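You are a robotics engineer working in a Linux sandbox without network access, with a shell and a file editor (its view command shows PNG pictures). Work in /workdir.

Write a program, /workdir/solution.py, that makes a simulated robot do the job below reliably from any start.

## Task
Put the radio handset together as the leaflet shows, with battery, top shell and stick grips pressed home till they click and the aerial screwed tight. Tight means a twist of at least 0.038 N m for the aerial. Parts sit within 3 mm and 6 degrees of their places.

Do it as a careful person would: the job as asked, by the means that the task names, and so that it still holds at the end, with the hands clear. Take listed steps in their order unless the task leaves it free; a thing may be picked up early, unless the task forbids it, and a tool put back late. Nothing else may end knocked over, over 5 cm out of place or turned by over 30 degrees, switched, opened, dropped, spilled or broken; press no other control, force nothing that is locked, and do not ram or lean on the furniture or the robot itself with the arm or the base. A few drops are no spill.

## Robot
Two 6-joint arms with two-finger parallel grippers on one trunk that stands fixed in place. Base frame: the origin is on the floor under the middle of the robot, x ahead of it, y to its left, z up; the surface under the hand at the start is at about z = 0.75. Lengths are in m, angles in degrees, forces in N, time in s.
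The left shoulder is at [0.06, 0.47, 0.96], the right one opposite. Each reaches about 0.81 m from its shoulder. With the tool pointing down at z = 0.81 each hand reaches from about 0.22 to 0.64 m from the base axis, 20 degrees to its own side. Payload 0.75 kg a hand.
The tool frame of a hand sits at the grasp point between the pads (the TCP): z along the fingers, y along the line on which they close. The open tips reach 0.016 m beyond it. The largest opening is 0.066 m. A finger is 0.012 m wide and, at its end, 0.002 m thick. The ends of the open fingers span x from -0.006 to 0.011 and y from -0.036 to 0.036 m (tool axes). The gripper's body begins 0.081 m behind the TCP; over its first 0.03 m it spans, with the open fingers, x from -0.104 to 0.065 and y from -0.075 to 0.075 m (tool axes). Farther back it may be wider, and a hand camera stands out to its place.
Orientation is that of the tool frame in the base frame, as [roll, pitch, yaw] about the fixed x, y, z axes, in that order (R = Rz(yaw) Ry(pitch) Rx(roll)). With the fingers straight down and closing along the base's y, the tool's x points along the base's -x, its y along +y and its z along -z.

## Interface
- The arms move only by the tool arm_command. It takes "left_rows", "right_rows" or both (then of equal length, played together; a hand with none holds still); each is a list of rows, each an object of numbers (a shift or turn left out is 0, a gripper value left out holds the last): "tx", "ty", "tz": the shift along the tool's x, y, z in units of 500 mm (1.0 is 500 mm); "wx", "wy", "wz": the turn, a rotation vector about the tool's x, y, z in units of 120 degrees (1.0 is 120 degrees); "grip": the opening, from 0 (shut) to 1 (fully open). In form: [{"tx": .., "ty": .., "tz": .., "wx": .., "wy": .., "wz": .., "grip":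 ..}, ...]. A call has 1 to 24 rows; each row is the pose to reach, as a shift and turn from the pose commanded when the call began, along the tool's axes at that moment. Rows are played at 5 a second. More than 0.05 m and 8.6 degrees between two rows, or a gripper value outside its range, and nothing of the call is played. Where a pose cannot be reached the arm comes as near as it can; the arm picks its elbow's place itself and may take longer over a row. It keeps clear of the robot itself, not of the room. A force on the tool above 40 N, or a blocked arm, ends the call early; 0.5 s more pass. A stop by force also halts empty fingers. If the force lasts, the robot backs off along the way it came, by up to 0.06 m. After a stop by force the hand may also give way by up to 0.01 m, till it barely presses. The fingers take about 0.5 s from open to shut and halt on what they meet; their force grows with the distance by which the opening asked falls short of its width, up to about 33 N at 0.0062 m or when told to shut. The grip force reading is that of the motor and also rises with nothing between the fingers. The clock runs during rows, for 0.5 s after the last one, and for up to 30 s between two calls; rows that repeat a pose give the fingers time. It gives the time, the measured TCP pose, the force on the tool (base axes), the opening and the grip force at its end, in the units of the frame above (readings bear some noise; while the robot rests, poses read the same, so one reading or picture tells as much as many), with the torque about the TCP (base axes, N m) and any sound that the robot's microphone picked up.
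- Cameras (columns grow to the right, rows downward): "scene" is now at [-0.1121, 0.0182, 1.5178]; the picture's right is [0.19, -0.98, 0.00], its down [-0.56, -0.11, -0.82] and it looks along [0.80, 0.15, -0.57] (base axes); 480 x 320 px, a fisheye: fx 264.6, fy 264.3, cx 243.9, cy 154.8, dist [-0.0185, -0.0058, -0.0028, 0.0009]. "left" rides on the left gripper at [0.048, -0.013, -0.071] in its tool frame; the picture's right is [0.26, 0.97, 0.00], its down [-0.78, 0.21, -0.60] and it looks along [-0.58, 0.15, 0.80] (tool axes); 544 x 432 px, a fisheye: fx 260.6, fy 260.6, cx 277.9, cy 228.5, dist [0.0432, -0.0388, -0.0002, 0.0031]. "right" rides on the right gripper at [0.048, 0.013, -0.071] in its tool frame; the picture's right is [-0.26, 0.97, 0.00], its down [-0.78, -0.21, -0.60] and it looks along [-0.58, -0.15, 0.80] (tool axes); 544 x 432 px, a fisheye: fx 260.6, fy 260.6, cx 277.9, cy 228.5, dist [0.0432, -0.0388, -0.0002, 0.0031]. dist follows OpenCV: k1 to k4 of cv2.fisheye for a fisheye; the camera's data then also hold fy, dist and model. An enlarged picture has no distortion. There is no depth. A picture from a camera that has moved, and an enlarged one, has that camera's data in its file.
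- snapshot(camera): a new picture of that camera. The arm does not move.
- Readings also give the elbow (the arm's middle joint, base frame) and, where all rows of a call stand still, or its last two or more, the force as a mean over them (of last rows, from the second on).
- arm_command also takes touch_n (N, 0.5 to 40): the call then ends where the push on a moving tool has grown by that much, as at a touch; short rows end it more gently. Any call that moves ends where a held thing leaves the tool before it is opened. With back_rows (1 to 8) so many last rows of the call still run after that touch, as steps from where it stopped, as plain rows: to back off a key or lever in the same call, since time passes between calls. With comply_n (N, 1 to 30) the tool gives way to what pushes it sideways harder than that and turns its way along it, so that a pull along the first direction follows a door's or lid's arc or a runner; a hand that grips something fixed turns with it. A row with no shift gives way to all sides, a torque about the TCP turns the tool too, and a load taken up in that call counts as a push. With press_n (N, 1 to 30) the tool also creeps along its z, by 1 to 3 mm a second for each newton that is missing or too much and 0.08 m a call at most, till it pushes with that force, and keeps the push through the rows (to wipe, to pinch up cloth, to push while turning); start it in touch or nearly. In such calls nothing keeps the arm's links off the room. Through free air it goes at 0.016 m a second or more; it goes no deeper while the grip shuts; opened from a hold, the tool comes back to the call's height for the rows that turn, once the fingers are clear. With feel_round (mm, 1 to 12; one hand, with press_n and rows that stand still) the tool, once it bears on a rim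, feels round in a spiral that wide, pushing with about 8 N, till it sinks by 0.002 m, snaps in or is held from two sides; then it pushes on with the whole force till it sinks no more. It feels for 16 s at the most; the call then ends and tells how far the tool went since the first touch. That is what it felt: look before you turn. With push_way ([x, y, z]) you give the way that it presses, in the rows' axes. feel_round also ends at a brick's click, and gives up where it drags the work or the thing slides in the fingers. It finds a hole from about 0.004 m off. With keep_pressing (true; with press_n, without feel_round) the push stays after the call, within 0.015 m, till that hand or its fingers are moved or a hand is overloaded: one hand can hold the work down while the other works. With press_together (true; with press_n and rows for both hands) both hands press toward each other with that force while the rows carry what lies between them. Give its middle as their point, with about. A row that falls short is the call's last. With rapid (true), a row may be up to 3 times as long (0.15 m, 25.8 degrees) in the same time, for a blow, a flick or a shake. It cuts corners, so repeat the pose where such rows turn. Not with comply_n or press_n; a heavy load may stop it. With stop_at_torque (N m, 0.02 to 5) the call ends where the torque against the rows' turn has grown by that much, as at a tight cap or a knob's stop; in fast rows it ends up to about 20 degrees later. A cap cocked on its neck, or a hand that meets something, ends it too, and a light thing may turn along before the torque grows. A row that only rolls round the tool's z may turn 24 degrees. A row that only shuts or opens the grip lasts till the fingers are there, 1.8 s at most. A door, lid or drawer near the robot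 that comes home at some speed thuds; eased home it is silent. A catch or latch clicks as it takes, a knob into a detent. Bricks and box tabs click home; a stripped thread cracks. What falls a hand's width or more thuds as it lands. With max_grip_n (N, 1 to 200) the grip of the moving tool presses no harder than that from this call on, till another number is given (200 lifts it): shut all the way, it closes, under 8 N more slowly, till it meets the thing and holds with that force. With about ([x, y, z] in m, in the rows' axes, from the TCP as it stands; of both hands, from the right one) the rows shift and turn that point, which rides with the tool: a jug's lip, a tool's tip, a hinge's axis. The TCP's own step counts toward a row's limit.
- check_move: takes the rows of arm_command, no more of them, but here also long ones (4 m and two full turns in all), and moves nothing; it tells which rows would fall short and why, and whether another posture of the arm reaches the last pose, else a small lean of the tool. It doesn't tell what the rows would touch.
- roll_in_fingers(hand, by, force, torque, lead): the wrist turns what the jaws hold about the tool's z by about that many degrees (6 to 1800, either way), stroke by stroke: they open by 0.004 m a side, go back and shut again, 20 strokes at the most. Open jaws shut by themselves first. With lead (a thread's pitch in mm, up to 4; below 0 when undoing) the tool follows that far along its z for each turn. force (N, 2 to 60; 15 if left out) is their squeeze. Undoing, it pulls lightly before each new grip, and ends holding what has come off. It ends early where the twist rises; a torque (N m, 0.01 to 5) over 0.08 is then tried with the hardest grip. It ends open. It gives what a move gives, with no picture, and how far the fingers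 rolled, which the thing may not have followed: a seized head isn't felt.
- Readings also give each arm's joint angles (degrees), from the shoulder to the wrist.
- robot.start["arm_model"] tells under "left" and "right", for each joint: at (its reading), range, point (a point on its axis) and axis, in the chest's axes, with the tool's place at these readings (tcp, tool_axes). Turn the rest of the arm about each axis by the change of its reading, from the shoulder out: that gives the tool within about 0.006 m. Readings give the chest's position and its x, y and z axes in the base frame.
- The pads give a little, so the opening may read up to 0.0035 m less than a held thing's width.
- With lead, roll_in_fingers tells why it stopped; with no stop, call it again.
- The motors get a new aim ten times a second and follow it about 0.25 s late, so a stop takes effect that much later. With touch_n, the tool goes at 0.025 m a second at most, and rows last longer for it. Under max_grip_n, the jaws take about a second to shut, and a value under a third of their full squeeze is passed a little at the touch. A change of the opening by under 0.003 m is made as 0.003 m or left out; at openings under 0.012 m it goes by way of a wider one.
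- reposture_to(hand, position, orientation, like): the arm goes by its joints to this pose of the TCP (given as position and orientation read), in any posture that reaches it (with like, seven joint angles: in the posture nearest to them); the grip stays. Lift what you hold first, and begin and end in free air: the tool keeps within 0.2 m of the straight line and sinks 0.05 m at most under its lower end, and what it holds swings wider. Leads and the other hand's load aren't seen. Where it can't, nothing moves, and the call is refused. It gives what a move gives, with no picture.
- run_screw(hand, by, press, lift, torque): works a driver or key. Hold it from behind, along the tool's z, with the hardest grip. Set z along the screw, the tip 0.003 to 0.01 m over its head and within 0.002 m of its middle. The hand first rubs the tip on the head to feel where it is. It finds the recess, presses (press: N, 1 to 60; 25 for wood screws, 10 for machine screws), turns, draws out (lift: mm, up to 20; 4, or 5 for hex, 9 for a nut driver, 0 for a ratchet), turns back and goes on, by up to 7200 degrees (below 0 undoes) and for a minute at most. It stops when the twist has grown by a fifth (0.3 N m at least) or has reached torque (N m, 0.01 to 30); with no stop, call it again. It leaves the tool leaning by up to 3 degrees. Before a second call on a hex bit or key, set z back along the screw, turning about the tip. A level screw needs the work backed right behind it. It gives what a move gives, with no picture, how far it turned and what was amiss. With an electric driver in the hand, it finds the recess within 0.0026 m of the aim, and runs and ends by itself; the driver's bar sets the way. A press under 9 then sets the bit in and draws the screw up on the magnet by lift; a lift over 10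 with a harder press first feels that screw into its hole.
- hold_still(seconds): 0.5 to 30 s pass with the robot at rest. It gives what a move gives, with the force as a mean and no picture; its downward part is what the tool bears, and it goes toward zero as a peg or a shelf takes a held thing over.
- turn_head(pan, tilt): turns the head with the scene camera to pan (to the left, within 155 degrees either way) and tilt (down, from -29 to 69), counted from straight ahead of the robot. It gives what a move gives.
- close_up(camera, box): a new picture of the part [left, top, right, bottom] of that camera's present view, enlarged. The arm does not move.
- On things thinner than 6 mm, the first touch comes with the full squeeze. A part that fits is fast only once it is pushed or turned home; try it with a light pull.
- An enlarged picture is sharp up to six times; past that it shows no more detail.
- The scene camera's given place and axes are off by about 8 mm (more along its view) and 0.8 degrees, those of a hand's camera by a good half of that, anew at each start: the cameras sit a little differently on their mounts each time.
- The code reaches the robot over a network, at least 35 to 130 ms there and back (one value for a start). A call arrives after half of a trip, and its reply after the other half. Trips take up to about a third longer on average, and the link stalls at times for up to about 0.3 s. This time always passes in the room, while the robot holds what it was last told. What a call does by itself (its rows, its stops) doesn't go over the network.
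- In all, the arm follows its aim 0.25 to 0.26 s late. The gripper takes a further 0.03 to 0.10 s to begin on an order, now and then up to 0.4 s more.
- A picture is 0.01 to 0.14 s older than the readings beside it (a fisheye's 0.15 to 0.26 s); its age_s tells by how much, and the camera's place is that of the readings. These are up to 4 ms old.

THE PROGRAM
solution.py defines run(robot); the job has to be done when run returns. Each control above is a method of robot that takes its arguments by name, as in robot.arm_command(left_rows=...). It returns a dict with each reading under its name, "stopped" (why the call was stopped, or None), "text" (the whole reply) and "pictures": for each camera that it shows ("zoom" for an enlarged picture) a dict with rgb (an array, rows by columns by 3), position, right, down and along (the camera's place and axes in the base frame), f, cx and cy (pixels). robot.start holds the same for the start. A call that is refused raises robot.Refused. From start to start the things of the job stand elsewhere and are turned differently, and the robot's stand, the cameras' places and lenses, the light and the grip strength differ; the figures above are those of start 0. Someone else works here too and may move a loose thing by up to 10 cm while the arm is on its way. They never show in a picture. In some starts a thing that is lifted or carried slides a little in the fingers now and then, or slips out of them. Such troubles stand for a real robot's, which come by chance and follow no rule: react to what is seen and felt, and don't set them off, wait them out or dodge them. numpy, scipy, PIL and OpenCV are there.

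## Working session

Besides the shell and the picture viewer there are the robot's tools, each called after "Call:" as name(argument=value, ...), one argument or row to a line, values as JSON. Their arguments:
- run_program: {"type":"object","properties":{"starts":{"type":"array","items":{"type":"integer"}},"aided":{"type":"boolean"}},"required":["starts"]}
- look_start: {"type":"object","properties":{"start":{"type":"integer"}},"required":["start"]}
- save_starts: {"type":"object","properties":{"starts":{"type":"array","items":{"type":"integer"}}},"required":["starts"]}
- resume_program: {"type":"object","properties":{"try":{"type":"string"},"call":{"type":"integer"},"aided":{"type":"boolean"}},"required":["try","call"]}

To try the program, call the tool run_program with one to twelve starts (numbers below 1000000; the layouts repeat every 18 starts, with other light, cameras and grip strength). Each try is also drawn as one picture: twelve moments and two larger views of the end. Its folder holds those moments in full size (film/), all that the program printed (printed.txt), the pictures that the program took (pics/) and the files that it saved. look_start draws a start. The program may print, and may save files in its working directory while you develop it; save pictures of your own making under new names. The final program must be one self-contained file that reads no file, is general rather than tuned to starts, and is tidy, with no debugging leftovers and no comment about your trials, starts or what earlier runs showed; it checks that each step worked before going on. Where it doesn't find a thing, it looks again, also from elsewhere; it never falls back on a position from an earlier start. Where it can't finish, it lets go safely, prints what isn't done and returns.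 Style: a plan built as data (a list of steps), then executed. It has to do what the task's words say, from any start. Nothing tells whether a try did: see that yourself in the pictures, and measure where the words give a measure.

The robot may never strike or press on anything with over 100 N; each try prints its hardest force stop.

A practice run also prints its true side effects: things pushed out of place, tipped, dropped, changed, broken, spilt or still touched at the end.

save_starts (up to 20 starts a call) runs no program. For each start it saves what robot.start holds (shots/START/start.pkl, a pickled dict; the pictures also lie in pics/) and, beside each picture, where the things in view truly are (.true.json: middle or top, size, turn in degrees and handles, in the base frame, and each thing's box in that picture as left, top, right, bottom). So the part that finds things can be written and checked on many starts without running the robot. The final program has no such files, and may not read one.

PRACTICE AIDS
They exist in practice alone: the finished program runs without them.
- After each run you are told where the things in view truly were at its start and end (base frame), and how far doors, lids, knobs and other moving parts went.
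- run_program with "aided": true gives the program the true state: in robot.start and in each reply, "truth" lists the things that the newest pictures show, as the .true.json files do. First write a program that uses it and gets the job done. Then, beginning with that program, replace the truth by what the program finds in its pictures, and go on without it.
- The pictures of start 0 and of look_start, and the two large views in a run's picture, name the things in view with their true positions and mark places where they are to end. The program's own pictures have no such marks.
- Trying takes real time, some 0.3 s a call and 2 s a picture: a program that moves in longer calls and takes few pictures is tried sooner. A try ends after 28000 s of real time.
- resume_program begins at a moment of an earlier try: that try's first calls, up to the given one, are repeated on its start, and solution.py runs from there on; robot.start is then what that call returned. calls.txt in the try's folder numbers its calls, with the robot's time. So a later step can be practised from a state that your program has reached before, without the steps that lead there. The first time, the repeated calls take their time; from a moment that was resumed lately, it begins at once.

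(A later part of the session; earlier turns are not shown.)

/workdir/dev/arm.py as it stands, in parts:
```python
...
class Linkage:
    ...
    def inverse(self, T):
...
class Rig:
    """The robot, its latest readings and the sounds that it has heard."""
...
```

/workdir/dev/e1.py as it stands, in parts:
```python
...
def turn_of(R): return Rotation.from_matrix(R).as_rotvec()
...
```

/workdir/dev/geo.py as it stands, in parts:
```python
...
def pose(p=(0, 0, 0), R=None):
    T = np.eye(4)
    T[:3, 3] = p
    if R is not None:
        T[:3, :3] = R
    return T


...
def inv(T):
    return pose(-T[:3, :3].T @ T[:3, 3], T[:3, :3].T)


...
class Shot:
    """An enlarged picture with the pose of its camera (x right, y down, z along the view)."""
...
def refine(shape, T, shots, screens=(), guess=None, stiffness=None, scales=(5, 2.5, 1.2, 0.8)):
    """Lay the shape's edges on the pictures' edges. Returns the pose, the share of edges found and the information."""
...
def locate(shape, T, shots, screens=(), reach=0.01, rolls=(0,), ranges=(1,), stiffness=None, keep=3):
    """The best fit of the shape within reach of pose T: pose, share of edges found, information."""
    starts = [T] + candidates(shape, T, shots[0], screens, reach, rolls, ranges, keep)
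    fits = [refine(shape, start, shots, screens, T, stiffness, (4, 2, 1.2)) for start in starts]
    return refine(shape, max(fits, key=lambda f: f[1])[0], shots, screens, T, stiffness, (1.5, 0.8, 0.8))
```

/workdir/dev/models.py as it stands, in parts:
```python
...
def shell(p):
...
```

Call:
run_program(
  starts=[0,1,2,3],
)

```text
start 0: the program ran to its end; ended at 111 s after 93 calls; force stops 0; side effects: none; picture: runs/012_start0/film.png
truly, at the start (base frame, m): circuit board middle [0.4, 0.27, 0.786], turned -90.0 degrees; lamp button middle [0.435, 0.037, 0.773], turned -41.0 degrees; block battery middle [0.47, 0.216, 0.773], turned 151.0 degrees; top shell middle [0.279, 0.073, 0.771], turned -97.0 degrees; stick grip middle [0.365, -0.207, 0.759], turned -38.0 degrees; stick grip middle [0.25, -0.073, 0.773], turned 30.0 degrees; aerial middle [0.325, -0.122, 0.822], turned -90.0 degrees; lower shell middle [0.365, 0.1, 0.781], turned -90.0 degrees; handset job board middle [0.355, 0.1, 0.761], turned -90.0 degrees; plush flower middle [0.592, -0.099, 0.768]; artificial plant middle [0.583, 0.034, 0.781], turned -129.0 degrees; striped plush pig middle [0.684, -0.101, 0.776]; drive stick middle [0.712, -0.154, 0.787], turned to -0.0 degrees (shut 0.0, open 25.0); radio handset leaflet middle [0.638, 0.502, 0.883], turned -89.0 degrees
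truly, at the end (base frame, m): circuit board middle [0.4, 0.27, 0.786], turned -90.0 degrees; lamp button middle [0.435, 0.037, 0.773], turned -41.0 degrees; block battery middle [0.47, 0.216, 0.773], turned 151.0 degrees; top shell middle [0.279, 0.073, 0.771], turned -97.0 degrees; stick grip middle [0.365, -0.207, 0.759], turned -38.0 degrees; stick grip middle [0.25, -0.073, 0.773], turned 30.0 degrees; aerial middle [0.325, -0.122, 0.822], turned -90.0 degrees; lower shell middle [0.365, 0.1, 0.781], turned -90.0 degrees; handset job board middle [0.355, 0.1, 0.761], turned -90.0 degrees; artificial plant middle [0.583, 0.034, 0.781], turned -129.0 degrees; plush flower middle [0.592, -0.099, 0.768]; striped plush pig middle [0.684, -0.101, 0.776]; plush puppy middle [0.74, 0.031, 0.768]; remote control middle [0.74, -0.121, 0.761], turned -136.0 degrees
truly, parts that move: drive stick turns from 0 (shut) to 25 (open) degrees: -0 at the start, -0 to -0 on the way, -0 at the end
wall 198.1966335773468 sim 111.1

start 1: the program ran to its end; ended at 129 s after 52 calls; force stops 0; side effects: none; picture: runs/012_start1/film.png
truly, at the start (base frame, m): circuit board middle [0.4, 0.17, 0.786], turned -90.0 degrees; lamp button middle [0.501, 0.084, 0.756], turned 88.0 degrees; block battery middle [0.305, 0.21, 0.773], turned 31.0 degrees; top shell middle [0.407, -0.226, 0.771], turned -75.0 degrees; stick grip middle [0.245, 0.173, 0.773], turned -68.0 degrees; stick grip middle [0.269, -0.134, 0.773], turned -164.0 degrees; aerial middle [0.325, -0.222, 0.822], turned -90.0 degrees; lower shell middle [0.365, 0.0, 0.781], turned -90.0 degrees; handset job board middle [0.355, 0.0, 0.761], turned -90.0 degrees; radio handset leaflet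 middle [0.612, 0.369, 0.883], turned -91.0 degrees; artificial plant middle [0.583, -0.066, 0.781], turned -129.0 degrees; plush flower middle [0.592, -0.199, 0.768]; striped plush pig middle [0.684, -0.201, 0.776]; plush puppy middle [0.74, -0.069, 0.768]
truly, at the end (base frame, m): circuit board middle [0.4, 0.17, 0.786], turned -90.0 degrees; lamp button middle [0.501, 0.084, 0.756], turned 88.0 degrees; block battery middle [0.305, 0.21, 0.773], turned 31.0 degrees; top shell middle [0.407, -0.226, 0.771], turned -75.0 degrees; stick grip middle [0.245, 0.173, 0.773], turned -68.0 degrees; stick grip middle [0.269, -0.134, 0.773], turned -164.0 degrees; aerial middle [0.325, -0.222, 0.822], turned -90.0 degrees; plush flower middle [0.592, -0.199, 0.768]; artificial plant middle [0.583, -0.066, 0.781], turned -129.0 degrees; lower shell middle [0.365, 0.0, 0.781], turned -90.0 degrees; handset job board middle [0.355, 0.0, 0.761], turned -90.0 degrees; striped plush pig middle [0.684, -0.201, 0.776]; drive stick middle [0.712, -0.254, 0.787], turned to -0.0 degrees (shut 0.0, open 25.0); remote control middle [0.741, -0.221, 0.761], turned -136.0 degrees; plush puppy middle [0.74, -0.069, 0.768]; front wheels middle [0.756, -0.347, 0.765], turned to 0.0 degrees (shut 0.0, open 360.0)
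truly, parts that move: front wheels turns from 0 (shut) to 360 (open) degrees: 0 at the start, 0 to 0 on the way, 0 at the end; rear wheels turns from 0 (shut) to 360 (open) degrees: 0 at the start, 0 to 0 on the way, 0 at the end; drive stick turns from 0 (shut) to 25 (open) degrees: -0 at the start, -0 to -0 on the way, -0 at the end
skip pcb 135 -20 0.818
skip battery 0 0 0.8
skip battery -45 -22 0.801
skip battery -90 0 0.8
skip battery -135 -15 0.801
skip battery 170 0 0.8
skip battery 135 -20 0.801
skip battery 90 0 0.8
skip battery 45 -22 0.801
skip battery 0 20 0.795
skip grip 0 0 0.79
skip grip -45 -22 0.793
skip grip -90 0 0.79
skip grip -135 -15 0.792
skip grip 170 0 0.79
skip grip 135 -20 0.793
skip grip 90 0 0.79
skip grip 45 -22 0.793
skip grip 0 20 0.786
skip button 0 0 0.774
skip button -45 -22 0.777
skip button -90 0 0.774
skip button -135 -15 0.776
skip button 170 0 0.774
skip button 135 -20 0.777
skip button 90 0 0.774
skip button 45 -22 0.777
skip button 0 20 0.77
skip grip -135 -15 0.832
aerial grip 135 -20
aerial top -45 -22
skip top -135 -15 0.876
aerial top 45 -22
aerial aerial 0 0
aerial aerial -45 -22
aerial aerial -90 0
skip aerial -135 -15 0.887
aerial aerial 170 0
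aerial aerial 135 -20
aerial aerial 90 0
aerial aerial 45 -22
aerial aerial 0 20
wall 194.26077032089233 sim 129.1

start 2: the program ran to its end; ended at 144 s after 91 calls; force stops 0; side effects: none; picture: runs/012_start2/film.png
truly, at the start (base frame, m): circuit board middle [0.4, 0.17, 0.786], turned -90.0 degrees; lamp button middle [0.417, 0.019, 0.773], turned -4.0 degrees; block battery middle [0.438, 0.092, 0.773], turned -86.0 degrees; top shell middle [0.478, -0.252, 0.767], turned 93.0 degrees; stick grip middle [0.414, -0.056, 0.773], turned 177.0 degrees; stick grip middle [0.449, -0.055, 0.773], turned -173.0 degrees; aerial middle [0.325, -0.222, 0.822], turned -90.0 degrees; lower shell middle [0.365, 0.0, 0.781], turned -90.0 degrees; handset job board middle [0.355, 0.0, 0.761], turned -90.0 degrees; radio handset leaflet middle [0.602, 0.387, 0.883], turned -91.0 degrees; artificial plant middle [0.583, -0.066, 0.781], turned -129.0 degrees; plush flower middle [0.592, -0.199, 0.768]
truly, at the end (base frame, m): circuit board middle [0.4, 0.17, 0.786], turned -90.0 degrees; lamp button middle [0.417, 0.019, 0.773], turned -4.0 degrees; block battery middle [0.438, 0.092, 0.773], turned -86.0 degrees; top shell middle [0.478, -0.252, 0.767], turned 93.0 degrees; stick grip middle [0.414, -0.056, 0.773], turned 177.0 degrees; stick grip middle [0.449, -0.055, 0.773], turned -173.0 degrees; aerial middle [0.325, -0.222, 0.822], turned -90.0 degrees; lower shell middle [0.365, 0.0, 0.781], turned -90.0 degrees; handset job board middle [0.355, 0.0, 0.761], turned -90.0 degrees; artificial plant middle [0.583, -0.066, 0.781], turned -129.0 degrees; plush flower middle [0.592, -0.199, 0.768]
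wall 345.889128446579 sim 143.5

start 3: the program ran to its end; ended at 75 s after 69 calls; force stops 0; side effects: none; picture: runs/012_start3/film.png
truly, at the start (base frame, m): circuit board middle [0.4, 0.27, 0.786], turned -90.0 degrees; lamp button middle [0.268, 0.026, 0.773], turned -175.0 degrees; block battery middle [0.461, 0.161, 0.773], turned -13.0 degrees; top shell middle [0.413, -0.193, 0.767], turned 122.0 degrees; stick grip middle [0.459, -0.087, 0.773], turned 36.0 degrees; stick grip middle [0.419, -0.046, 0.773], turned -112.0 degrees; aerial middle [0.325, -0.122, 0.822], turned -90.0 degrees; lower shell middle [0.365, 0.1, 0.781], turned -90.0 degrees; handset job board middle [0.355, 0.1, 0.761], turned -90.0 degrees; radio handset leaflet middle [0.595, 0.5, 0.883], turned -90.0 degrees; plush flower middle [0.592, -0.099, 0.768]; artificial plant middle [0.583, 0.034, 0.781], turned -129.0 degrees; striped plush pig middle [0.684, -0.101, 0.776]; drive stick middle [0.712, -0.154, 0.787], turned to -0.0 degrees (shut 0.0, open 25.0)
truly, at the end (base frame, m): circuit board middle [0.4, 0.27, 0.786], turned -90.0 degrees; lamp button middle [0.268, 0.026, 0.773], turned -175.0 degrees; block battery middle [0.461, 0.161, 0.773], turned -13.0 degrees; top shell middle [0.413, -0.193, 0.767], turned 122.0 degrees; stick grip middle [0.459, -0.087, 0.773], turned 36.0 degrees; stick grip middle [0.419, -0.046, 0.773], turned -112.0 degrees; aerial middle [0.325, -0.122, 0.822], turned -90.0 degrees; lower shell middle [0.365, 0.1, 0.781], turned -90.0 degrees; handset job board middle [0.355, 0.1, 0.761], turned -90.0 degrees; plush flower middle [0.592, -0.099, 0.768]; artificial plant middle [0.583, 0.034, 0.781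], turned -129.0 degrees; striped plush pig middle [0.684, -0.101, 0.776]; remote control middle [0.74, -0.121, 0.761], turned -136.0 degrees
truly, parts that move: drive stick turns from 0 (shut) to 25 (open) degrees: -0 at the start, -0 to -0 on the way, -0 at the end; light button slides from 0 (shut) to 3 (open) mm: -0 at the start, -0 to -0 on the way, -0 at the end
skip -90 50 [-32.543  30.141  61.977 -31.738 128.431  46.668]
skip 0 50 [-32.543  30.141  61.977 -31.738 128.431 -43.332]
wall 141.420476436615 sim 75.2
```

```bash
cd /workdir/dev; cat > t10.py <<'EOF'
from dv import *
from arm import *
from models import *
D=pickle.load(open('../runs/012_start0/log.pkl','rb')); L=D['log']; S=shell(pickle.load(open('SH.pkl','rb')))
def mkshot(e):
    s=e['shot']; return Shot(dict(rgb=s['rgb'],f=s['f'],cx=s['cx'],cy=s['cy']),s['T'])
T0=pose([0.365,0.1,0.764]); W=None; ref=None
for e in L:
    if e['shot'] is None: print(e['tag'],'bias',np.degrees(e['bias']).round(2),'fr',np.degrees(e['fr']).round(2)); continue
    sh=mkshot(e)
    if e['tag']=='first': T,share,_=locate(S,T0,[sh],reach=0.03,rolls=(-3,0,3),ranges=(0.94,1,1.06))
    T,share,_=refine(S,T,[sh],scales=(8,4,2,1.2,0.8,0.8))
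    tool=sh.T@inv(e['mount'])          # believed tool
    true=T0@inv(T)@tool                # tool if fixture is at T0
    if e['tag']=='first': W=tool@inv(true); R0=e['read']; E0=W@true
    true=W@true
    print('%-6s'%e['tag'],'%.2f'%share,'true-goal',((true[:3,3]-e['goal'][:3,3])*1e3).round(2),'true-belief',((true[:3,3]-tool[:3,3])*1e3).round(2),np.degrees(turn_of(true[:3,:3]@tool[:3,:3].T)).round(2),'read-true',((e['read'][:3,3]-true[:3,3])*1e3).round(2),np.degrees(turn_of(e['read'][:3,:3]@true[:3,:3].T)).round(2),e['way'].astype(int))
print('bias',np.degrees(e['bias']).round(2),'fr',np.degrees(e['fr']).round(2))
EOF
python3 t10.py
```

```text
roam bias [-0.03 -0.29  0.11  0.04 -0.23  0.05] fr [0.3  0.75 0.54 0.2  0.2  0.3 ]
roam bias [ 0.04 -0.22 -0.1  -0.02 -0.25  0.17] fr [0.33 0.7  0.37 0.2  0.18 0.3 ]
roam bias [-0.06 -0.2   0.13 -0.02 -0.38 -0.01] fr [0.34 0.69 0.35 0.2  0.19 0.25]
roam bias [ 0.17  0.28  0.03  0.08 -0.11  0.29] fr [0.34 0.68 0.35 0.2  0.18 0.25]
roam bias [-0.1   0.   -0.21 -0.37 -0.27 -0.02] fr [0.36 0.67 0.38 0.19 0.16 0.31]
roam bias [-0.06  0.22 -0.2  -0.11  0.03 -0.07] fr [0.36 0.66 0.39 0.22 0.14 0.31]
roam bias [-0.11 -0.09 -0.11 -0.07 -0.02 -0.32] fr [0.36 0.64 0.38 0.22 0.14 0.3 ]
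roam bias [-0.01 -0.33  0.15 -0.18  0.06 -0.23] fr [0.36 0.69 0.44 0.22 0.14 0.3 ]
roam bias [-0.09 -0.52  0.35 -0.13 -0.12 -0.18] fr [0.34 0.67 0.42 0.22 0.14 0.28]
roam bias [ 0.06 -0.55  0.51 -0.14 -0.22  0.13] fr [0.34 0.67 0.41 0.22 0.14 0.26]
roam bias [ 0.15 -0.87  0.32 -0.17  0.03  0.16] fr [0.34 0.68 0.41 0.22 0.12 0.26]
roam bias [-0.06 -0.35  0.27 -0.27 -0.31  0.13] fr [0.34 0.68 0.41 0.22 0.12 0.26]
roam bias [-0.05 -0.27  0.25 -0.42 -0.6   0.  ] fr [0.34 0.69 0.42 0.21 0.1  0.28]
roam bias [-0.11 -0.72  0.45 -0.19 -0.16  0.08] fr [0.34 0.69 0.42 0.2  0.11 0.29]
first  0.69 true-goal [-1.25 -0.82  1.56] true-belief [ 0.  0. -0.] [-0.  0.  0.] read-true [-0.75  0.02  0.64] [-0.13  0.02 -0.11] [-1  1  1 -1 -1  1]
same   0.69 true-goal [-0.71  0.03 -0.13] true-belief [-0.25  0.22 -0.51] [ 0.22 -0.09  0.19] read-true [-0.49 -0.33  1.03] [-0.21  0.01 -0.12] [-1  1  1  1 -1 -1]
same   0.69 true-goal [ 0.63 -1.99 -2.41] true-belief [ 0.71 -1.57 -1.85] [ 0.02 -0.34  0.2 ] read-true [-0.73  0.49  0.51] [-0.09  0.33 -0.06] [-1  1  1  1 -1 -1]
same   0.69 true-goal [ 1.25  0.97 -0.98] true-belief [ 1.04  0.58 -0.85] [ 0.22 -0.32  0.13] read-true [-0.45  0.63  0.48] [-0.06  0.41 -0.14] [-1  1  1  1 -1 -1]
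same   0.69 true-goal [ 0.91 -0.69  0.14] true-belief [ 0.77 -0.5  -0.04] [ 0.12 -0.22  0.14] read-true [-0.11 -0.31  0.66] [-0.28  0.22 -0.14] [-1  1  1  1 -1 -1]
same   0.69 true-goal [-0.32  1.2  -3.89] true-belief [-0.17  0.92 -3.27] [ 0.21 -0.06  0.12] read-true [-0.48  0.3   0.59] [-0.14  0.31 -0.04] [-1  1  1  1 -1 -1]
small  0.69 true-goal [ 0.44  2.17 -3.35] true-belief [ 0.25  1.54 -2.79] [ 0.36 -0.17 -0.  ] read-true [-0.67  0.28  0.67] [-0.16  0.36 -0.11] [ 1  1  1  1 -1  1]
small  0.69 true-goal [-0.69  0.53 -3.17] true-belief [-0.22  0.14 -2.06] [ 0.35 -0.16 -0.03] read-true [-0.35  0.27  0.72] [-0.11  0.3  -0.06] [ 1 -1  1  1  1  1]
small  0.41 true-goal [-0.79 -1.31  0.82] true-belief [-0.85 -0.83  0.31] [-0.25 -0.99  1.36] read-true [ 1.5  -1.15  0.53] [-0.12  0.61 -1.42] [ 1 -1  1  1 -1  1]
small  0.68 true-goal [ 0.76 -1.25 -0.87] true-belief [ 0.72 -1.12 -0.88] [-0.08 -0.62  0.07] read-true [-0.41  0.4   0.76] [-0.07  0.47 -0.12] [-1 -1  1  1 -1 -1]
small  0.68 true-goal [ 0.87 -0.68  0.35] true-belief [ 0.59 -0.42 -0.09] [ 0.09 -0.58  0.1 ] read-true [-0.34  0.35  0.76] [-0.09  0.58 -0.15] [-1  1 -1  1  1 -1]
small  0.69 true-goal [ 1.43 -1.34 -0.68] true-belief [ 1.28 -1.21 -0.68] [-0.05 -0.7   0.18] read-true [-0.31  0.3   0.44] [-0.13  0.43 -0.13] [-1 -1  1  1 -1 -1]
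small  0.69 true-goal [ 0.84 -1.68 -0.63] true-belief [ 0.8  -1.46 -0.64] [ 0.03 -0.65  0.17] read-true [-0.18  0.2   0.47] [-0.18  0.41 -0.12] [ 1 -1  1  1 -1  1]
small  0.70 true-goal [ 0.9  -1.78 -1.28] true-belief [ 0.88 -1.62 -1.19] [ 0.16 -0.35  0.21] read-true [-0.32  0.25  0.58] [-0.11  0.22 -0.08] [-1 -1  1  1 -1 -1]
small  0.69 true-goal [ 1.02 -2.35 -0.16] true-belief [ 1.06 -2.05 -0.27] [ 0.13 -0.25  0.1 ] read-true [-0.76  0.41  0.67] [-0.16  0.14 -0.06] [ 1 -1  1  1 -1  1]
small  0.69 true-goal [ 1.54 -2.27  1.24] true-belief [ 1.12 -1.62  0.51] [ 0.14 -0.3   0.14] read-true [-0.77  0.16  0.8 ] [-0.07  0.19 -0.1 ] [-1  1 -1  1  1 -1]
down   0.69 true-goal [-0.63 -1.17  0.13] true-belief [-0.47 -1.   -0.16] [0.15 0.12 0.11] read-true [-0.62  0.32  1.38] [-0.07  0.07  0.03] [-1  1  1  1 -1 -1]
down   0.67 true-goal [ 0.44 -2.07  0.35] true-belief [ 0.4  -1.83  0.11] [ 0.1  -0.11 -0.07] read-true [-0.12  0.49  0.67] [-0.09  0.12  0.02] [-1  1  1  1 -1 -1]
down   0.66 true-goal [-1.46 -1.31 -0.93] true-belief [-1.21 -1.23 -0.85] [ 0.05  0.31 -0.27] read-true [-0.06  0.88  0.71] [-0.04 -0.04  0.14] [-1  1  1  1 -1 -1]
first  0.68 true-goal [ 1.37 -0.34  0.22] true-belief [0. 0. 0.] [ 0. -0. -0.] read-true [ 0.93 -0.26 -0.02] [-0.02 -0.11  0.01] [-1  1  1 -1 -1 -1]
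same   0.69 true-goal [-0.29  2.15 -0.32] true-belief [-0.38  1.4  -0.1 ] [0.17 0.14 0.01] read-true [ 0.49 -0.15 -0.18] [-0.06 -0.14 -0.  ] [-1  1  1  1 -1 -1]
same   0.69 true-goal [-0.31  0.59  1.85] true-belief [-0.47  0.73  1.35] [ 0.06  0.22 -0.03] read-true [ 0.81 -0.99 -0.15] [-0.2  -0.36  0.03] [-1  1  1  1 -1 -1]
same   0.68 true-goal [-0.83  0.52  1.33] true-belief [-0.71  0.55  1.05] [ 0.11  0.4  -0.07] read-true [ 0.33 -0.62 -0.13] [-0.19 -0.32 -0.01] [-1  1  1  1 -1 -1]
same   0.68 true-goal [ 0.5  -1.28  0.12] true-belief [ 0.34 -1.01  0.16] [0.04 0.13 0.06] read-true [ 0.4  -0.22 -0.42] [-0.03 -0.13 -0.06] [-1  1  1  1 -1 -1]
same   0.69 true-goal [-1.52 -0.68  0.08] true-belief [-1.29 -0.55  0.03] [0.13 0.28 0.05] read-true [ 0.22 -0.02  0.22] [-0.04 -0.2  -0.05] [-1  1  1  1 -1 -1]
small  0.68 true-goal [0.39 0.31 0.44] true-belief [0.04 0.49 0.28] [ 0.05  0.13 -0.04] read-true [ 0.84 -0.88 -0.36] [-0.28 -0.2  -0.05] [ 1  1 -1  1  1  1]
small  0.67 true-goal [ 0.16  1.33 -2.21] true-belief [-0.    1.17 -1.75] [ 0.08 -0.01 -0.1 ] read-true [ 0.85 -0.65 -0.15] [-0.11 -0.06  0.03] [ 1  1 -1  1  1  1]
small  0.66 true-goal [-0.74  2.51 -1.99] true-belief [-0.7   2.17 -1.63] [ 0.3   0.19 -0.04] read-true [ 0.75 -0.87  0.39] [-0.1  -0.09 -0.03] [ 1  1 -1  1  1  1]
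small  0.66 true-goal [0.47 0.76 0.31] true-belief [0.23 0.75 0.21] [ 0.03 -0.08 -0.02] read-true [ 0.52 -1.01 -0.01] [-0.11  0.   -0.05] [ 1 -1  1  1 -1  1]
small  0.65 true-goal [0.04 0.54 0.91] true-belief [-0.01  0.57  0.76] [-0.05 -0.06 -0.02] read-true [ 0.21 -0.62 -0.01] [ 0.08  0.09 -0.12] [ 1  1 -1  1 -1  1]
small  0.64 true-goal [-1.1  -0.24  0.54] true-belief [-1.01 -0.09  0.42] [ 0.13  0.11 -0.  ] read-true [ 0.65 -0.78  0.15] [ 0.01 -0.08 -0.03] [ 1  1 -1  1  1  1]
small  0.64 true-goal [-0.77 -0.63 -0.83] true-belief [-0.71 -0.48 -0.72] [ 0.19  0.23 -0.02] read-true [ 0.64 -0.57  0.01] [-0.15 -0.2  -0.1 ] [ 1  1  1  1 -1  1]
small  0.65 true-goal [-1.   -0.83 -1.65] true-belief [-0.9  -0.64 -1.31] [ 0.3   0.36 -0.03] read-true [ 0.55 -0.67  0.02] [-0.18 -0.24 -0.06] [ 1 -1  1  1  1  1]
small  0.65 true-goal [ 0.54 -0.38 -2.48] true-belief [ 0.42 -0.23 -1.99] [0.11 0.09 0.01] read-true [ 0.35 -0.76 -0.36] [-0.18 -0.17 -0.1 ] [-1 -1  1  1  1 -1]
small  0.65 true-goal [ 0.41  0.09 -0.46] true-belief [ 0.28  0.23 -0.39] [-0.13 -0.03  0.05] read-true [ 0.39 -0.98 -0.2 ] [-0.11 -0.12 -0.04] [-1 -1  1  1  1 -1]
down   0.64 true-goal [-0.54  1.14  1.62] true-belief [-0.58  1.08  1.38] [0.21 0.05 0.06] read-true [ 0.6  -0.58 -0.11] [-0.15 -0.09 -0.05] [-1  1  1  1 -1 -1]
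down   0.63 true-goal [-1.35  0.51  0.54] true-belief [-1.33  0.47  0.48] [ 0.12 -0.01  0.03] read-true [ 1.18 -0.2  -0.07] [-0.06  0.06 -0.02] [-1  1  1  1 -1 -1]
down   0.65 true-goal [-1.53 -0.37  0.25] true-belief [-1.46 -0.32  0.23] [-0.07  0.14  0.  ] read-true [ 1.07  0.13 -0.14] [-0.05 -0.09  0.1 ] [-1  1  1  1 -1 -1]
bias [-0.1  -0.53  0.07 -0.37 -0.26 -0.  ] fr [0.27 0.8  0.44 0.2  0.11 0.19]
```

```bash
cd /workdir/dev; cat > t11.py <<'EOF'
from dv import *
D=pickle.load(open('../runs/012_start2/log.pkl','rb')); L=D['log']
np.set_printoptions(precision=2,suppress=True,linewidth=200)
for e in L:
    r=e['r']
    if e['tag']=='roam': continue
    print('%-7s'%e['tag'],e.get('F',''),(e['read'][:3,3]*1e3).round(1),r['left_orientation'],'F',r['left_wrist_force'],r.get('left_mean force'),'T',r['left_ft_torque'],r['stopped'] or '')
print(np.degrees(e['bias']),np.degrees(e['fr']), r.keys())
EOF
python3 t11.py
```

```text
over     [280.3 249.5 801.4] [-179.9, 0.0, -179.8] F [-2.8, 1.6, 0.8] None T [0.03, -0.03, 0.1] 
descend  [279.9 250.5 796. ] [179.8, -0.1, 179.7] F [-2.9, 1.1, 0.2] None T [-0.03, -0.08, 0.02] 
descend  [279.2 251.1 793.8] [179.9, -0.1, 179.6] F [-2.4, 2.0, -0.4] None T [-0.07, -0.11, -0.15] 
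descend  [280.3 250.1 790.6] [-180.0, 0.1, 179.5] F [2.6, -2.7, -1.9] None T [0.12, 0.06, -0.06] 
descend  [279.9 249.9 787.7] [180.0, 0.0, 179.7] F [1.7, -2.0, -2.4] None T [0.11, 0.01, -0.01] 
descend  [279.7 250.6 785.5] [179.8, -0.1, 179.5] F [-0.8, 1.1, 0.0] None T [0.07, 0.04, -0.15] 
descend  [280.3 250.4 782.5] [179.7, 0.0, 179.4] F [-2.5, 3.3, -0.6] None T [0.06, -0.01, -0.1] 
descend  [281.1 249.1 781.2] [180.0, 0.3, 179.2] F [-2.8, 1.4, 4.0] None T [-0.01, -0.04, -0.12] 
descend  [281.2 249.  781.1] [180.0, 0.3, 179.2] F [-4.2, 4.0, 14.2] None T [-0.01, 0.06, -0.25] 
push    [0, 0, 0] [281.1 249.  781.3] [179.9, 0.3, 179.1] F [1.3, 0.0, 0.7] [0.45, 0.18, 0.61] T [-0.02, 0.09, -0.05] 
push    [0, 0, -5] [281.1 249.  781.2] [179.9, 0.3, 179.1] F [-0.9, 0.3, 2.4] [-1.24, 0.58, 2.39] T [0.05, -0.02, 0.07] 
push    [0, 0, -10] [281.  249.1 781.2] [179.8, 0.3, 179.1] F [-2.4, 1.6, 4.0] [-1.89, 0.95, 4.59] T [-0.1, -0.07, 0.03] 
push    [0, 0, -15] [281.1 249.2 781.1] [-180.0, 0.1, 179.1] F [1.4, -2.0, 11.1] [0.87, -1.43, 10.85] T [0.13, 0.12, 0.03] 
push    [0, 0, -20] [281.1 249.3 781.1] [-180.0, 0.1, 179.1] F [-0.2, -1.4, 15.6] [0.46, -0.51, 15.53] T [0.07, 0.3, 0.01] 
push    [0, 0, -25] [281.1 249.3 781. ] [-180.0, 0.2, 179.1] F [1.3, -0.7, 19.4] [1.23, -0.96, 18.48] T [0.01, 0.23, -0.02] 
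push    [0, 0, -30] [281.1 249.3 781. ] [179.9, 0.2, 179.1] F [-0.3, 0.5, 24.5] [-0.25, 0.24, 23.47] T [-0.11, 0.21, -0.07] 
push    [0, 0, -20] [281.1 249.3 781. ] [-180.0, 0.1, 179.1] F [-2.9, 1.7, 18.6] [-2.9, 1.94, 18.5] T [-0.01, 0.06, -0.02] 
push    [0, 0, -10] [281.1 249.2 781.1] [179.9, 0.1, 179.1] F [-2.8, 2.2, 8.7] [-2.43, 1.58, 9.06] T [0.0, -0.04, 0.04] 
push    [0, 0, 0] [281.1 249.2 781.2] [179.8, 0.2, 179.0] F [2.0, -0.2, -0.1] [0.22, -0.02, 0.53] T [-0.02, 0.07, -0.11] 
push    [0, 0, -10] [281.2 249.2 781.2] [179.8, 0.2, 179.0] F [0.2, 0.1, 3.9] [0.23, -0.55, 4.31] T [-0.13, -0.09, -0.04] 
push    [0, 0, -20] [281.3 249.2 781.1] [179.9, 0.3, 178.9] F [3.8, -3.9, 15.6] [3.34, -3.26, 15.02] T [0.09, 0.31, 0.02] 
j0      [0, 0, -20] [281.4 249.4 781. ] [-179.9, 0.1, 179.4] F [-3.2, -2.5, 14.5] [-1.76, -3.35, 13.53] T [-0.05, 0.04, 0.02] 
j0      [0, 0, -20] [281.1 249.1 781.2] [179.8, 0.4, 178.6] F [3.5, -0.7, 13.6] [3.86, 0.09, 14.39] T [0.12, 0.05, 0.05] 
j0      [0, 0, -20] [281.2 249.2 781.1] [179.9, 0.3, 178.9] F [-0.1, -0.9, 14.8] [0.23, -0.55, 13.97] T [-0.02, 0.02, -0.06] 
j1      [0, 0, -20] [281.3 249.2 781. ] [179.9, 0.3, 178.9] F [-3.9, 3.0, 26.6] [-3.57, 3.08, 25.66] T [0.01, 0.09, -0.01] 
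j1      [0, 0, -20] [281.3 249.3 781.2] [-179.9, 0.3, 179.0] F [3.8, -3.6, 6.9] [3.62, -3.49, 8.22] T [0.06, 0.21, 0.0] 
j1      [0, 0, -20] [281.3 249.3 781.1] [-179.9, 0.3, 178.9] F [1.6, -2.7, 17.2] [2.2, -1.72, 15.49] T [0.08, 0.3, -0.02] 
j2      [0, 0, -20] [281.3 249.3 781.1] [-179.9, 0.2, 178.9] F [4.8, -6.1, 16.4] [5.36, -5.59, 15.33] T [0.13, 0.18, 0.0] 
j2      [0, 0, -20] [281.3 249.1 781.1] [179.6, 0.2, 178.9] F [-3.9, 4.5, 15.6] [-3.28, 4.0, 14.87] T [-0.11, 0.09, -0.07] 
j2      [0, 0, -20] [281.3 249.3 781.1] [179.9, 0.2, 179.3] F [1.4, 0.3, 15.7] [1.95, -1.01, 14.46] T [0.03, 0.23, -0.15] 
j3      [0, 0, -20] [281.2 249.2 781.1] [179.7, 0.4, 178.7] F [0.1, -3.1, 15.0] [-0.36, -1.99, 14.61] T [-0.1, 0.13, 0.23] 
j3      [0, 0, -20] [281.4 249.4 781.1] [-179.8, 0.0, 179.9] F [4.0, -2.0, 15.2] [4.24, -2.33, 15.47] T [0.2, 0.16, -0.16] 
j3      [0, 0, -20] [281.3 249.3 781.1] [179.9, 0.2, 179.5] F [0.3, 0.8, 14.5] [0.02, 0.62, 14.57] T [-0.11, 0.09, -0.07] 
j4      [0, 0, -20] [280.9 249.6 781.1] [179.9, 0.0, 179.1] F [1.5, -3.6, 10.8] [2.0, -2.75, 10.56] T [-0.15, -0.13, 0.07] 
j4      [0, 0, -20] [280.9 249.6 781. ] [179.9, 0.1, 179.1] F [0.4, -0.3, 20.2] [-0.01, 0.18, 19.99] T [0.22, 0.41, 0.0] 
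j4      [0, 0, -20] [280.9 249.5 781. ] [180.0, 0.1, 179.1] F [1.6, -2.1, 16.3] [1.52, -1.11, 16.71] T [0.08, 0.3, -0.05] 
j5      [0, 0, -20] [281.  249.3 781. ] [180.0, 0.2, 178.2] F [0.9, -3.2, 16.0] [2.02, -2.61, 16.18] T [0.13, 0.29, 0.22] 
j5      [0, 0, -20] [280.9 249.7 781. ] [180.0, 0.2, -179.6] F [3.0, -1.9, 16.2] [2.43, -0.94, 16.4] T [0.11, 0.33, -0.15] 
j5      [0, 0, -20] [280.9 249.6 781. ] [180.0, 0.2, 180.0] F [2.3, -2.8, 16.2] [1.95, -2.32, 16.15] T [0.09, 0.29, 0.25] 
push    [0, 0, -10] [280.9 249.5 781.1] [180.0, 0.2, 179.3] F [-2.5, -0.5, 5.3] [-2.23, 0.42, 6.3] T [-0.06, -0.04, 0.1] 
push    [0, 0, 0] [281.2 249.9 781.2] [179.8, 0.2, 179.2] F [-1.4, 3.3, -0.1] [-1.99, 2.72, 0.5] T [-0.02, 0.04, -0.05] 
up       [280.7 250.7 849.1] [180.0, -0.1, -179.9] F [1.1, -2.2, -2.1] None T [0.01, 0.07, 0.07] 
over     [279.6   1.8 799. ] [179.8, -0.8, 90.0] F [-3.3, 6.6, 1.6] None T [0.01, 0.08, 0.03] 
descend  [280.3   0.2 794.4] [-179.9, -0.3, 90.0] F [-1.3, 3.4, -1.1] None T [-0.06, 0.04, 0.04] 
descend  [281.1  -0.  793.6] [179.8, -0.1, 89.9] F [-1.3, 2.0, 0.6] None T [-0.08, 0.04, 0.02] 
descend  [280.4   1.1 790.5] [-180.0, -0.2, 89.9] F [-2.9, 6.3, 0.4] None T [0.07, 0.01, 0.06] 
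descend  [280.5   0.2 788.5] [179.9, 0.0, 89.9] F [-3.8, 5.6, 1.0] None T [-0.1, -0.1, -0.01] 
descend  [280.5   0.4 785.8] [-180.0, 0.0, 89.9] F [-5.0, 10.5, 1.1] None T [-0.08, -0.08, 0.06] 
descend  [280.4   0.8 782.8] [-180.0, 0.0, 89.9] F [-5.6, 9.2, 2.0] None T [-0.07, -0.1, 0.03] 
descend  [281.   -0.3 782.5] [179.9, 0.2, 89.7] F [-3.8, 8.0, 3.2] None T [0.01, 0.08, 0.01] 
descend  [281.9  -0.6 782.5] [179.9, 0.3, 89.8] F [-5.6, 12.6, 6.5] None T [-0.05, -0.08, -0.17] 
push    [0, 0, 0] [282.8  -1.8 783.1] [179.6, 0.5, 89.7] F [0.1, -0.2, 1.4] [-2.31, 3.74, 1.55] T [0.16, -0.01, 0.03] 
push    [0, 0, -5] [282.7  -1.3 782.6] [179.6, 0.4, 89.7] F [2.3, -3.5, 5.8] [0.9, -2.56, 5.32] T [0.09, 0.12, 0.05] 
push    [0, 0, -10] [282.7  -1.3 782.5] [179.5, 0.5, 89.7] F [2.5, -6.8, 10.6] [2.78, -5.95, 10.86] T [0.19, 0.06, 0.03] 
push    [0, 0, -15] [282.7  -1.3 782.5] [179.5, 0.5, 89.7] F [0.8, -1.7, 13.9] [0.62, -1.7, 13.21] T [0.08, 0.12, 0.02] 
push    [0, 0, -20] [282.7  -1.3 782.4] [179.5, 0.5, 89.6] F [1.8, -4.0, 18.5] [1.18, -3.91, 18.04] T [0.17, 0.0, 0.03] 
push    [0, 0, -25] [282.7  -1.3 782.4] [179.5, 0.5, 89.6] F [-2.5, 3.9, 20.7] [-1.94, 4.55, 21.53] T [-0.16, -0.05, 0.01] 
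push    [0, 0, -30] [282.7  -1.3 782.4] [179.5, 0.5, 89.6] F [2.3, -6.6, 27.3] [2.41, -5.48, 26.95] T [0.14, -0.03, 0.01] 
push    [0, 0, -20] [282.7  -1.3 782.4] [179.6, 0.4, 89.6] F [-3.3, 3.2, 16.3] [-2.04, 2.8, 17.49] T [-0.17, -0.21, 0.05] 
push    [0, 0, -10] [282.8  -1.2 782.5] [179.6, 0.7, 89.6] F [3.5, -9.3, 9.5] [1.89, -5.06, 9.53] T [0.11, 0.03, 0.01] 
push    [0, 0, 0] [282.1  -0.1 782.6] [179.8, 0.4, 89.7] F [-3.9, 4.8, 0.8] [-2.52, 4.57, 1.22] T [-0.08, -0.1, 0.04] 
push    [0, 0, -10] [282.1  -0.2 782.5] [179.7, 0.4, 89.7] F [-0.3, -0.3, 9.9] [-0.48, 0.38, 8.5] T [0.09, 0.0, 0.03] 
push    [0, 0, -20] [282.1  -0.3 782.3] [179.7, 0.4, 89.7] F [0.6, -1.6, 17.3] [-0.89, -0.63, 17.36] T [0.12, -0.05, 0.06] 
j0      [0, 0, -20] [282.2  -0.2 782.3] [179.9, 0.5, 89.8] F [-6.3, 4.1, 18.7] [-5.2, 4.5, 18.5] T [-0.07, -0.1, 0.02] 
j0      [0, 0, -20] [282.1  -0.4 782.4] [179.8, 0.0, 89.5] F [-2.5, 7.4, 19.2] [-1.48, 7.18, 19.98] T [-0.06, -0.02, -0.01] 
j0      [0, 0, -20] [282.1  -0.4 782.3] [179.7, 0.0, 89.5] F [-0.1, 0.1, 19.4] [0.07, -0.49, 19.59] T [0.14, -0.02, -0.17] 
j1      [0, 0, -20] [282.1  -0.4 782.3] [179.7, 0.1, 89.5] F [-1.4, 3.8, 24.9] [-1.86, 3.2, 24.71] T [-0.03, -0.14, -0.16] 
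j1      [0, 0, -20] [282.1  -0.3 782.4] [179.7, 0.4, 89.6] F [2.2, -7.4, 13.8] [2.53, -6.52, 13.94] T [0.21, -0.03, -0.1] 
j1      [0, 0, -20] [282.1  -0.3 782.3] [179.7, 0.4, 89.6] F [-0.6, 0.9, 19.2] [-0.76, 0.65, 18.19] T [0.08, -0.05, 0.01] 
j2      [0, 0, -20] [282.1  -0.2 782.3] [179.7, 0.4, 89.6] F [3.9, -8.4, 17.7] [3.3, -8.24, 18.25] T [0.1, 0.07, 0.03] 
j2      [0, 0, -20] [282.1  -0.3 782.3] [179.7, 0.4, 89.6] F [-4.3, 8.2, 17.7] [-4.18, 7.97, 17.97] T [-0.11, -0.01, 0.04] 
j2      [0, 0, -20] [282.1  -0.3 782.3] [179.8, 0.2, 89.6] F [-0.1, 1.4, 19.9] [-1.96, 2.17, 18.93] T [0.07, -0.03, -0.01] 
j3      [0, 0, -20] [282.   -0.3 782.3] [179.3, -0.1, 89.0] F [-3.9, 4.2, 17.3] [-3.12, 4.61, 18.12] T [-0.13, 0.07, -0.06] 
j3      [0, 0, -20] [282.3  -0.4 782.4] [-179.7, 0.4, 90.1] F [2.4, -4.4, 19.6] [0.37, -0.47, 19.02] T [0.24, -0.05, -0.06] 
j3      [0, 0, -20] [282.3  -0.4 782.4] [-179.9, 0.3, 89.9] F [0.4, -1.3, 19.7] [0.46, -2.3, 19.44] T [0.19, 0.13, 0.11] 
j4      [0, 0, -20] [282.1  -0.3 782.4] [179.8, 0.1, 89.7] F [0.0, -0.9, 16.1] [-0.24, -0.07, 15.76] T [-0.24, -0.06, -0.11] 
j4      [0, 0, -20] [282.2  -0.4 782.3] [179.7, 0.3, 89.7] F [0.0, -0.8, 22.4] [0.02, -0.42, 22.04] T [0.39, 0.07, 0.02] 
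j4      [0, 0, -20] [282.1  -0.3 782.3] [179.8, 0.2, 89.7] F [-3.3, 4.4, 19.6] [-2.96, 4.54, 18.77] T [-0.05, -0.08, 0.0] 
j5      [0, 0, -20] [282.2  -0.4 782.3] [179.8, 0.2, 88.4] F [-0.4, 0.9, 18.8] [-1.1, 1.52, 18.43] T [0.05, -0.05, 0.1] 
j5      [0, 0, -20] [282.1  -0.3 782.3] [179.8, 0.2, 90.8] F [0.5, -0.2, 18.0] [-0.5, -0.07, 19.01] T [0.08, -0.09, -0.2] 
j5      [0, 0, -20] [282.1  -0.4 782.3] [179.8, 0.2, 90.0] F [-0.4, 2.0, 18.5] [-1.42, 2.22, 18.83] T [0.01, -0.03, 0.11] 
push    [0, 0, -10] [282.2  -0.3 782.4] [179.8, 0.2, 89.8] F [-0.6, 0.3, 11.2] [-0.89, 0.29, 11.94] T [0.0, 0.0, 0.03] 
push    [0, 0, 0] [282.8  -1.2 782.6] [179.7, 0.4, 89.8] F [2.6, -6.0, 2.1] [1.19, -2.21, 2.72] T [0.16, 0.08, 0.06] 
up       [279.8  -0.7 844.3] [179.9, -0.1, 90.2] F [5.3, -13.3, -1.2] None T [0.07, 0.14, 0.16] 
[ 0.13 -0.48  0.07 -0.3  -0.    0.32] [0.21 0.66 0.4  0.26 0.21 0.3 ] dict_keys(['stopped', 'time', 'left_position', 'left_orientation', 'left_wrist_force', 'left_ft_torque', 'left_width', 'left_grip_force', 'left_joint angles', 'left_elbow', 'right_position', 'right_orientation', 'right_wrist_force', 'right_ft_torque', 'right_width', 'right_grip_force', 'right_joint angles', 'right_elbow', "left joints allow a turn about the tool's z of", 'chest position', 'chest axes', 'head pan, tilt'])
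```

```bash
cd /workdir/dev; sed -n '20,23p' ../runs/012_start2/calls.txt | cut -c1-900; cat > t12.py <<'EOF'
from dv import *
from arm import *
np.set_printoptions(precision=2,suppress=True,linewidth=200)
D=pickle.load(open('../runs/012_start2/log.pkl','rb')); L=D['log']
class R: pass
r=R(); r.start=D['start']; a=Rig(r).arms[0]; lk=a.linkage
for e in L:
    if 'c' not in e: continue
    r=e['r']; q=lk.inverse(e['read']); tau=e['J'].T@np.r_[r['left_mean force'],r['left_ft_torque']]
    print('%-5s'%e['tag'],e['F'][2],'c-q',np.degrees(e['c']-q),'tau',-tau)
EOF
python3 t12.py
```

```text
20 39.5 s arm_command
21 40.9 s arm_command
22 42.3 s arm_command
23 43.7 s arm_command
push  0 c-q [ 0.13  0.11  0.14  0.13 -0.06 -0.07] tau [-0.09  0.18  0.14 -0.05 -0.01 -0.05]
push  -5 c-q [ 0.13  0.41  0.35  0.13 -0.04 -0.07] tau [ 0.08  0.5  -0.2   0.08 -0.28  0.07]
push  -10 c-q [ 0.17  0.72  0.58 -0.   -0.12  0.09] tau [ 0.18  1.2  -0.01  0.11 -0.28  0.03]
push  -15 c-q [-0.04  1.02  0.79  0.5  -0.1  -0.54] tau [0.09 3.51 2.38 0.06 0.16 0.03]
push  -20 c-q [-0.05  1.35  0.99  0.5  -0.09 -0.55] tau [ 0.    4.72  2.66  0.1  -0.11  0.01]
push  -25 c-q [-0.    1.68  1.14  0.37  0.03 -0.41] tau [-0.04  5.89  3.64  0.04  0.15 -0.02]
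push  -30 c-q [ 0.04  1.97  1.4   0.24 -0.06 -0.25] tau [ 0.07  7.21  3.73  0.06 -0.12 -0.07]
push  -20 c-q [-0.05  1.33  0.98  0.5  -0.07 -0.55] tau [ 0.23  5.14  1.55  0.08 -0.7  -0.02]
push  -10 c-q [ 0.01  0.67  0.63  0.38 -0.19 -0.39] tau [ 0.15  2.36  0.28  0.08 -0.53  0.04]
push  0 c-q [ 0.1   0.05  0.21  0.13 -0.22 -0.19] tau [ 0.07  0.16  0.13 -0.07 -0.   -0.11]
push  -10 c-q [ 0.09  0.68  0.65  0.12 -0.22 -0.2 ] tau [ 0.11  1.6   1.13  0.01  0.27 -0.04]
push  -20 c-q [ 0.07  1.35  0.97  0.12 -0.01 -0.32] tau [-0.04  5.25  4.34  0.09  0.66  0.02]
j0    -20 c-q [ 0.85  1.34  0.96  0.63  0.01 -0.46] tau [1.11 4.44 2.79 0.45 0.25 0.02]
j0    -20 c-q [-0.8   1.38  0.96 -0.13 -0.02 -0.28] tau [-0.92  4.86  3.5  -0.3   0.42  0.05]
j0    -20 c-q [ 0.09  1.36  0.96  0.12 -0.   -0.31] tau [ 0.13  4.47  2.6  -0.02  0.12 -0.06]
j1    -20 c-q [ 0.07  2.13  0.97  0.12  0.01 -0.32] tau [ 0.12  7.11  2.14  0.06 -0.99 -0.01]
j1    -20 c-q [-0.03  0.63  0.85  0.38  0.17 -0.54] tau [-0.03  3.28  3.45  0.04  0.82 -0.  ]
j1    -20 c-q [-0.03  1.42  0.85  0.38  0.19 -0.64] tau [-0.09  5.07  3.58  0.02  0.3  -0.02]
j2    -20 c-q [-0.08  1.39  1.71  0.5   0.09 -0.79] tau [ 0.05  5.96  5.84  0.03  1.34 -0.  ]
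j2    -20 c-q [ 0.18  1.23  0.41 -0.13 -0.4  -0.  ] tau [-0.09  3.74  0.21 -0.04 -1.   -0.07]
j2    -20 c-q [ 0.02  1.33  1.02  0.25 -0.1  -0.08] tau [-0.06  4.71  3.19 -0.13  0.25 -0.15]
j3    -20 c-q [ 0.22  1.33  1.01  0.74 -0.09 -0.05] tau [0.29 4.76 2.96 0.46 0.22 0.23]
j3    -20 c-q [-0.24  1.36  0.96 -0.12 -0.01 -0.26] tau [-0.26  5.42  4.43 -0.31  0.68 -0.16]
j3    -20 c-q [ 0.02  1.33  1.02  0.25 -0.1   0.12] tau [-0.07  4.5   2.28 -0.03 -0.06 -0.07]
j4    -20 c-q [-0.06  1.33  1.02  0.5   0.76 -0.56] tau [0.1  4.1  3.48 0.12 0.88 0.07]
j4    -20 c-q [-0.02  1.34  0.96  0.37 -1.13 -0.41] tau [-0.04  5.78  2.86  0.05 -0.46 -0.  ]
j4    -20 c-q [-0.05  1.36  0.92  0.5  -0.04 -0.55] tau [-0.04  5.29  3.38  0.01  0.12 -0.05]
j5    -20 c-q [0.01 1.37 0.91 0.38 0.04 0.2 ] tau [-0.09  5.35  3.9   0.28  0.37  0.22]
j5    -20 c-q [-0.03  1.41  0.84  0.37  0.07 -0.62] tau [-0.18  5.25  3.52 -0.16  0.18 -0.15]
j5    -20 c-q [-0.02  1.4   0.85  0.37  0.06  0.49] tau [-0.17  5.32  3.81  0.31  0.35  0.25]
push  -10 c-q [-0.    0.77  0.45  0.38  0.03 -0.2 ] tau [ 0.3   1.71  0.29  0.23 -0.3   0.1 ]
push  0 c-q [-0.    0.1   0.12  0.13 -0.17 -0.09] tau [-0.11 -0.45 -1.42 -0.07 -0.68 -0.05]
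push  0 c-q [ 0.11 -0.14  0.27 -0.45 -0.18  0.19] tau [ 0.23 -0.11 -1.24  0.03 -1.01  0.03]
push  -5 c-q [ 0.12  0.37  0.53 -0.5  -0.17  0.21] tau [0.09 3.12 2.2  0.13 0.41 0.05]
push  -10 c-q [ 0.13  0.98  0.68 -0.55  0.06  0.26] tau [-0.02  6.62  4.93 -0.    1.13  0.03]
push  -15 c-q [ 0.13  1.51  1.01 -0.55  0.07  0.26] tau [0.07 7.07 3.98 0.11 0.25 0.02]
push  -20 c-q [ 0.13  2.04  1.34 -0.55  0.08  0.16] tau [0.28 9.95 6.   0.06 0.67 0.03]
push  -25 c-q [ 0.13  2.57  1.67 -0.55  0.08  0.16] tau [-0.11 10.49  4.15 -0.01 -0.8   0.01]
push  -30 c-q [ 0.13  3.1   2.   -0.55  0.09  0.16] tau [ 0.07 14.97  9.06 -0.04  1.11  0.01]
push  -20 c-q [ 0.12  1.95  1.51 -0.5  -0.14  0.11] tau [ 0.29  8.74  3.69  0.04 -0.42  0.05]
push  -10 c-q [ 0.05  1.08  0.49 -0.35  0.3  -0.02] tau [0.22 5.8  4.26 0.07 0.97 0.01]
push  0 c-q [ 0.05  0.03 -0.18 -0.29 -0.07  0.05] tau [ 0.13 -0.18 -1.36  0.03 -0.92  0.04]
push  -10 c-q [ 0.09  1.1   0.45 -0.4   0.    0.14] tau [ 0.11  4.24  1.97  0.03 -0.18  0.03]
push  -20 c-q [ 0.09  2.13  1.14 -0.4   0.01  0.14] tau [ 0.5   8.98  4.56  0.13 -0.03  0.06]
j0    -20 c-q [ 0.99  2.14  1.11 -0.14  0.03  0.01] tau [ 1.43  8.62  2.82  0.44 -1.13  0.02]
j0    -20 c-q [-0.87  1.86  1.69 -0.49 -0.67  0.02] tau [-0.89  9.2   2.88 -0.3  -1.34 -0.01]
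j0    -20 c-q [ 0.17  1.88  1.63 -0.59 -0.59  0.1 ] tau [ 0.25 10.16  5.22 -0.12 -0.   -0.17]
j1    -20 c-q [ 0.15  2.74  1.52 -0.54 -0.44  0.06] tau [ 0.33 12.29  5.34 -0.12 -0.62 -0.16]
j1    -20 c-q [ 0.09  1.34  1.14 -0.39  0.    0.04] tau [ 0.36  8.32  5.9  -0.06  1.23 -0.1 ]
j1    -20 c-q [ 0.09  2.13  1.14 -0.39  0.01  0.04] tau [ 0.2   9.25  4.44  0.01 -0.21  0.01]
j2    -20 c-q [ 0.09  2.14  1.9  -0.39  0.03  0.04] tau [ 0.25 10.95  7.75  0.13  1.67  0.03]
j2    -20 c-q [ 0.09  2.13  0.34 -0.39  0.01  0.04] tau [ 0.16  7.86  1.75  0.12 -1.67  0.04]
j2    -20 c-q [ 0.09  1.98  1.42 -0.39 -0.35  0.04] tau [ 0.45  9.3   3.98  0.09 -0.59 -0.01]
j3    -20 c-q [ 0.32  1.96  1.47 -0.05 -0.42 -0.01] tau [ 0.51  8.54  2.98  0.23 -0.99 -0.06]
j3    -20 c-q [-0.13  1.94  1.53 -0.78 -0.45  0.02] tau [-0.01  9.81  5.03 -0.18 -0.06 -0.06]
j3    -20 c-q [-0.04  1.93  1.54 -0.03 -0.46  0.03] tau [ 0.18 10.29  5.69  0.19  0.25  0.11]
j4    -20 c-q [ 0.11  1.93  1.54 -0.44  0.49  0.18] tau [ 0.24  8.44  4.39  0.03  0.25 -0.11]
j4    -20 c-q [ 0.11  2.04  1.3  -0.44 -1.16  0.18] tau [ 0.06 11.16  5.57 -0.05 -0.28  0.02]
j4    -20 c-q [ 0.09  1.98  1.42 -0.39 -0.35  0.14] tau [ 0.39  8.89  3.19  0.09 -0.97 -0.  ]
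j5    -20 c-q [ 0.09  1.96  1.47 -0.38 -0.37  0.32] tau [ 0.08  9.24  4.21  0.05 -0.37  0.1 ]
j5    -20 c-q [ 0.09  1.98  1.43 -0.4  -0.35 -0.26] tau [ 0.45  9.83  4.93 -0.11 -0.04 -0.2 ]
j5    -20 c-q [ 0.1   1.97  1.46 -0.39 -0.37  0.44] tau [ 0.07  9.34  4.08  0.09 -0.5   0.11]
push  -10 c-q [ 0.08  0.92  0.78 -0.39 -0.38  0.23] tau [ 0.32  6.1   2.93  0.13 -0.12  0.03]
push  0 c-q [ 0.07 -0.18  0.24 -0.4  -0.24  0.21] tau [-0.13  1.68  1.4   0.01  0.32  0.06]
```

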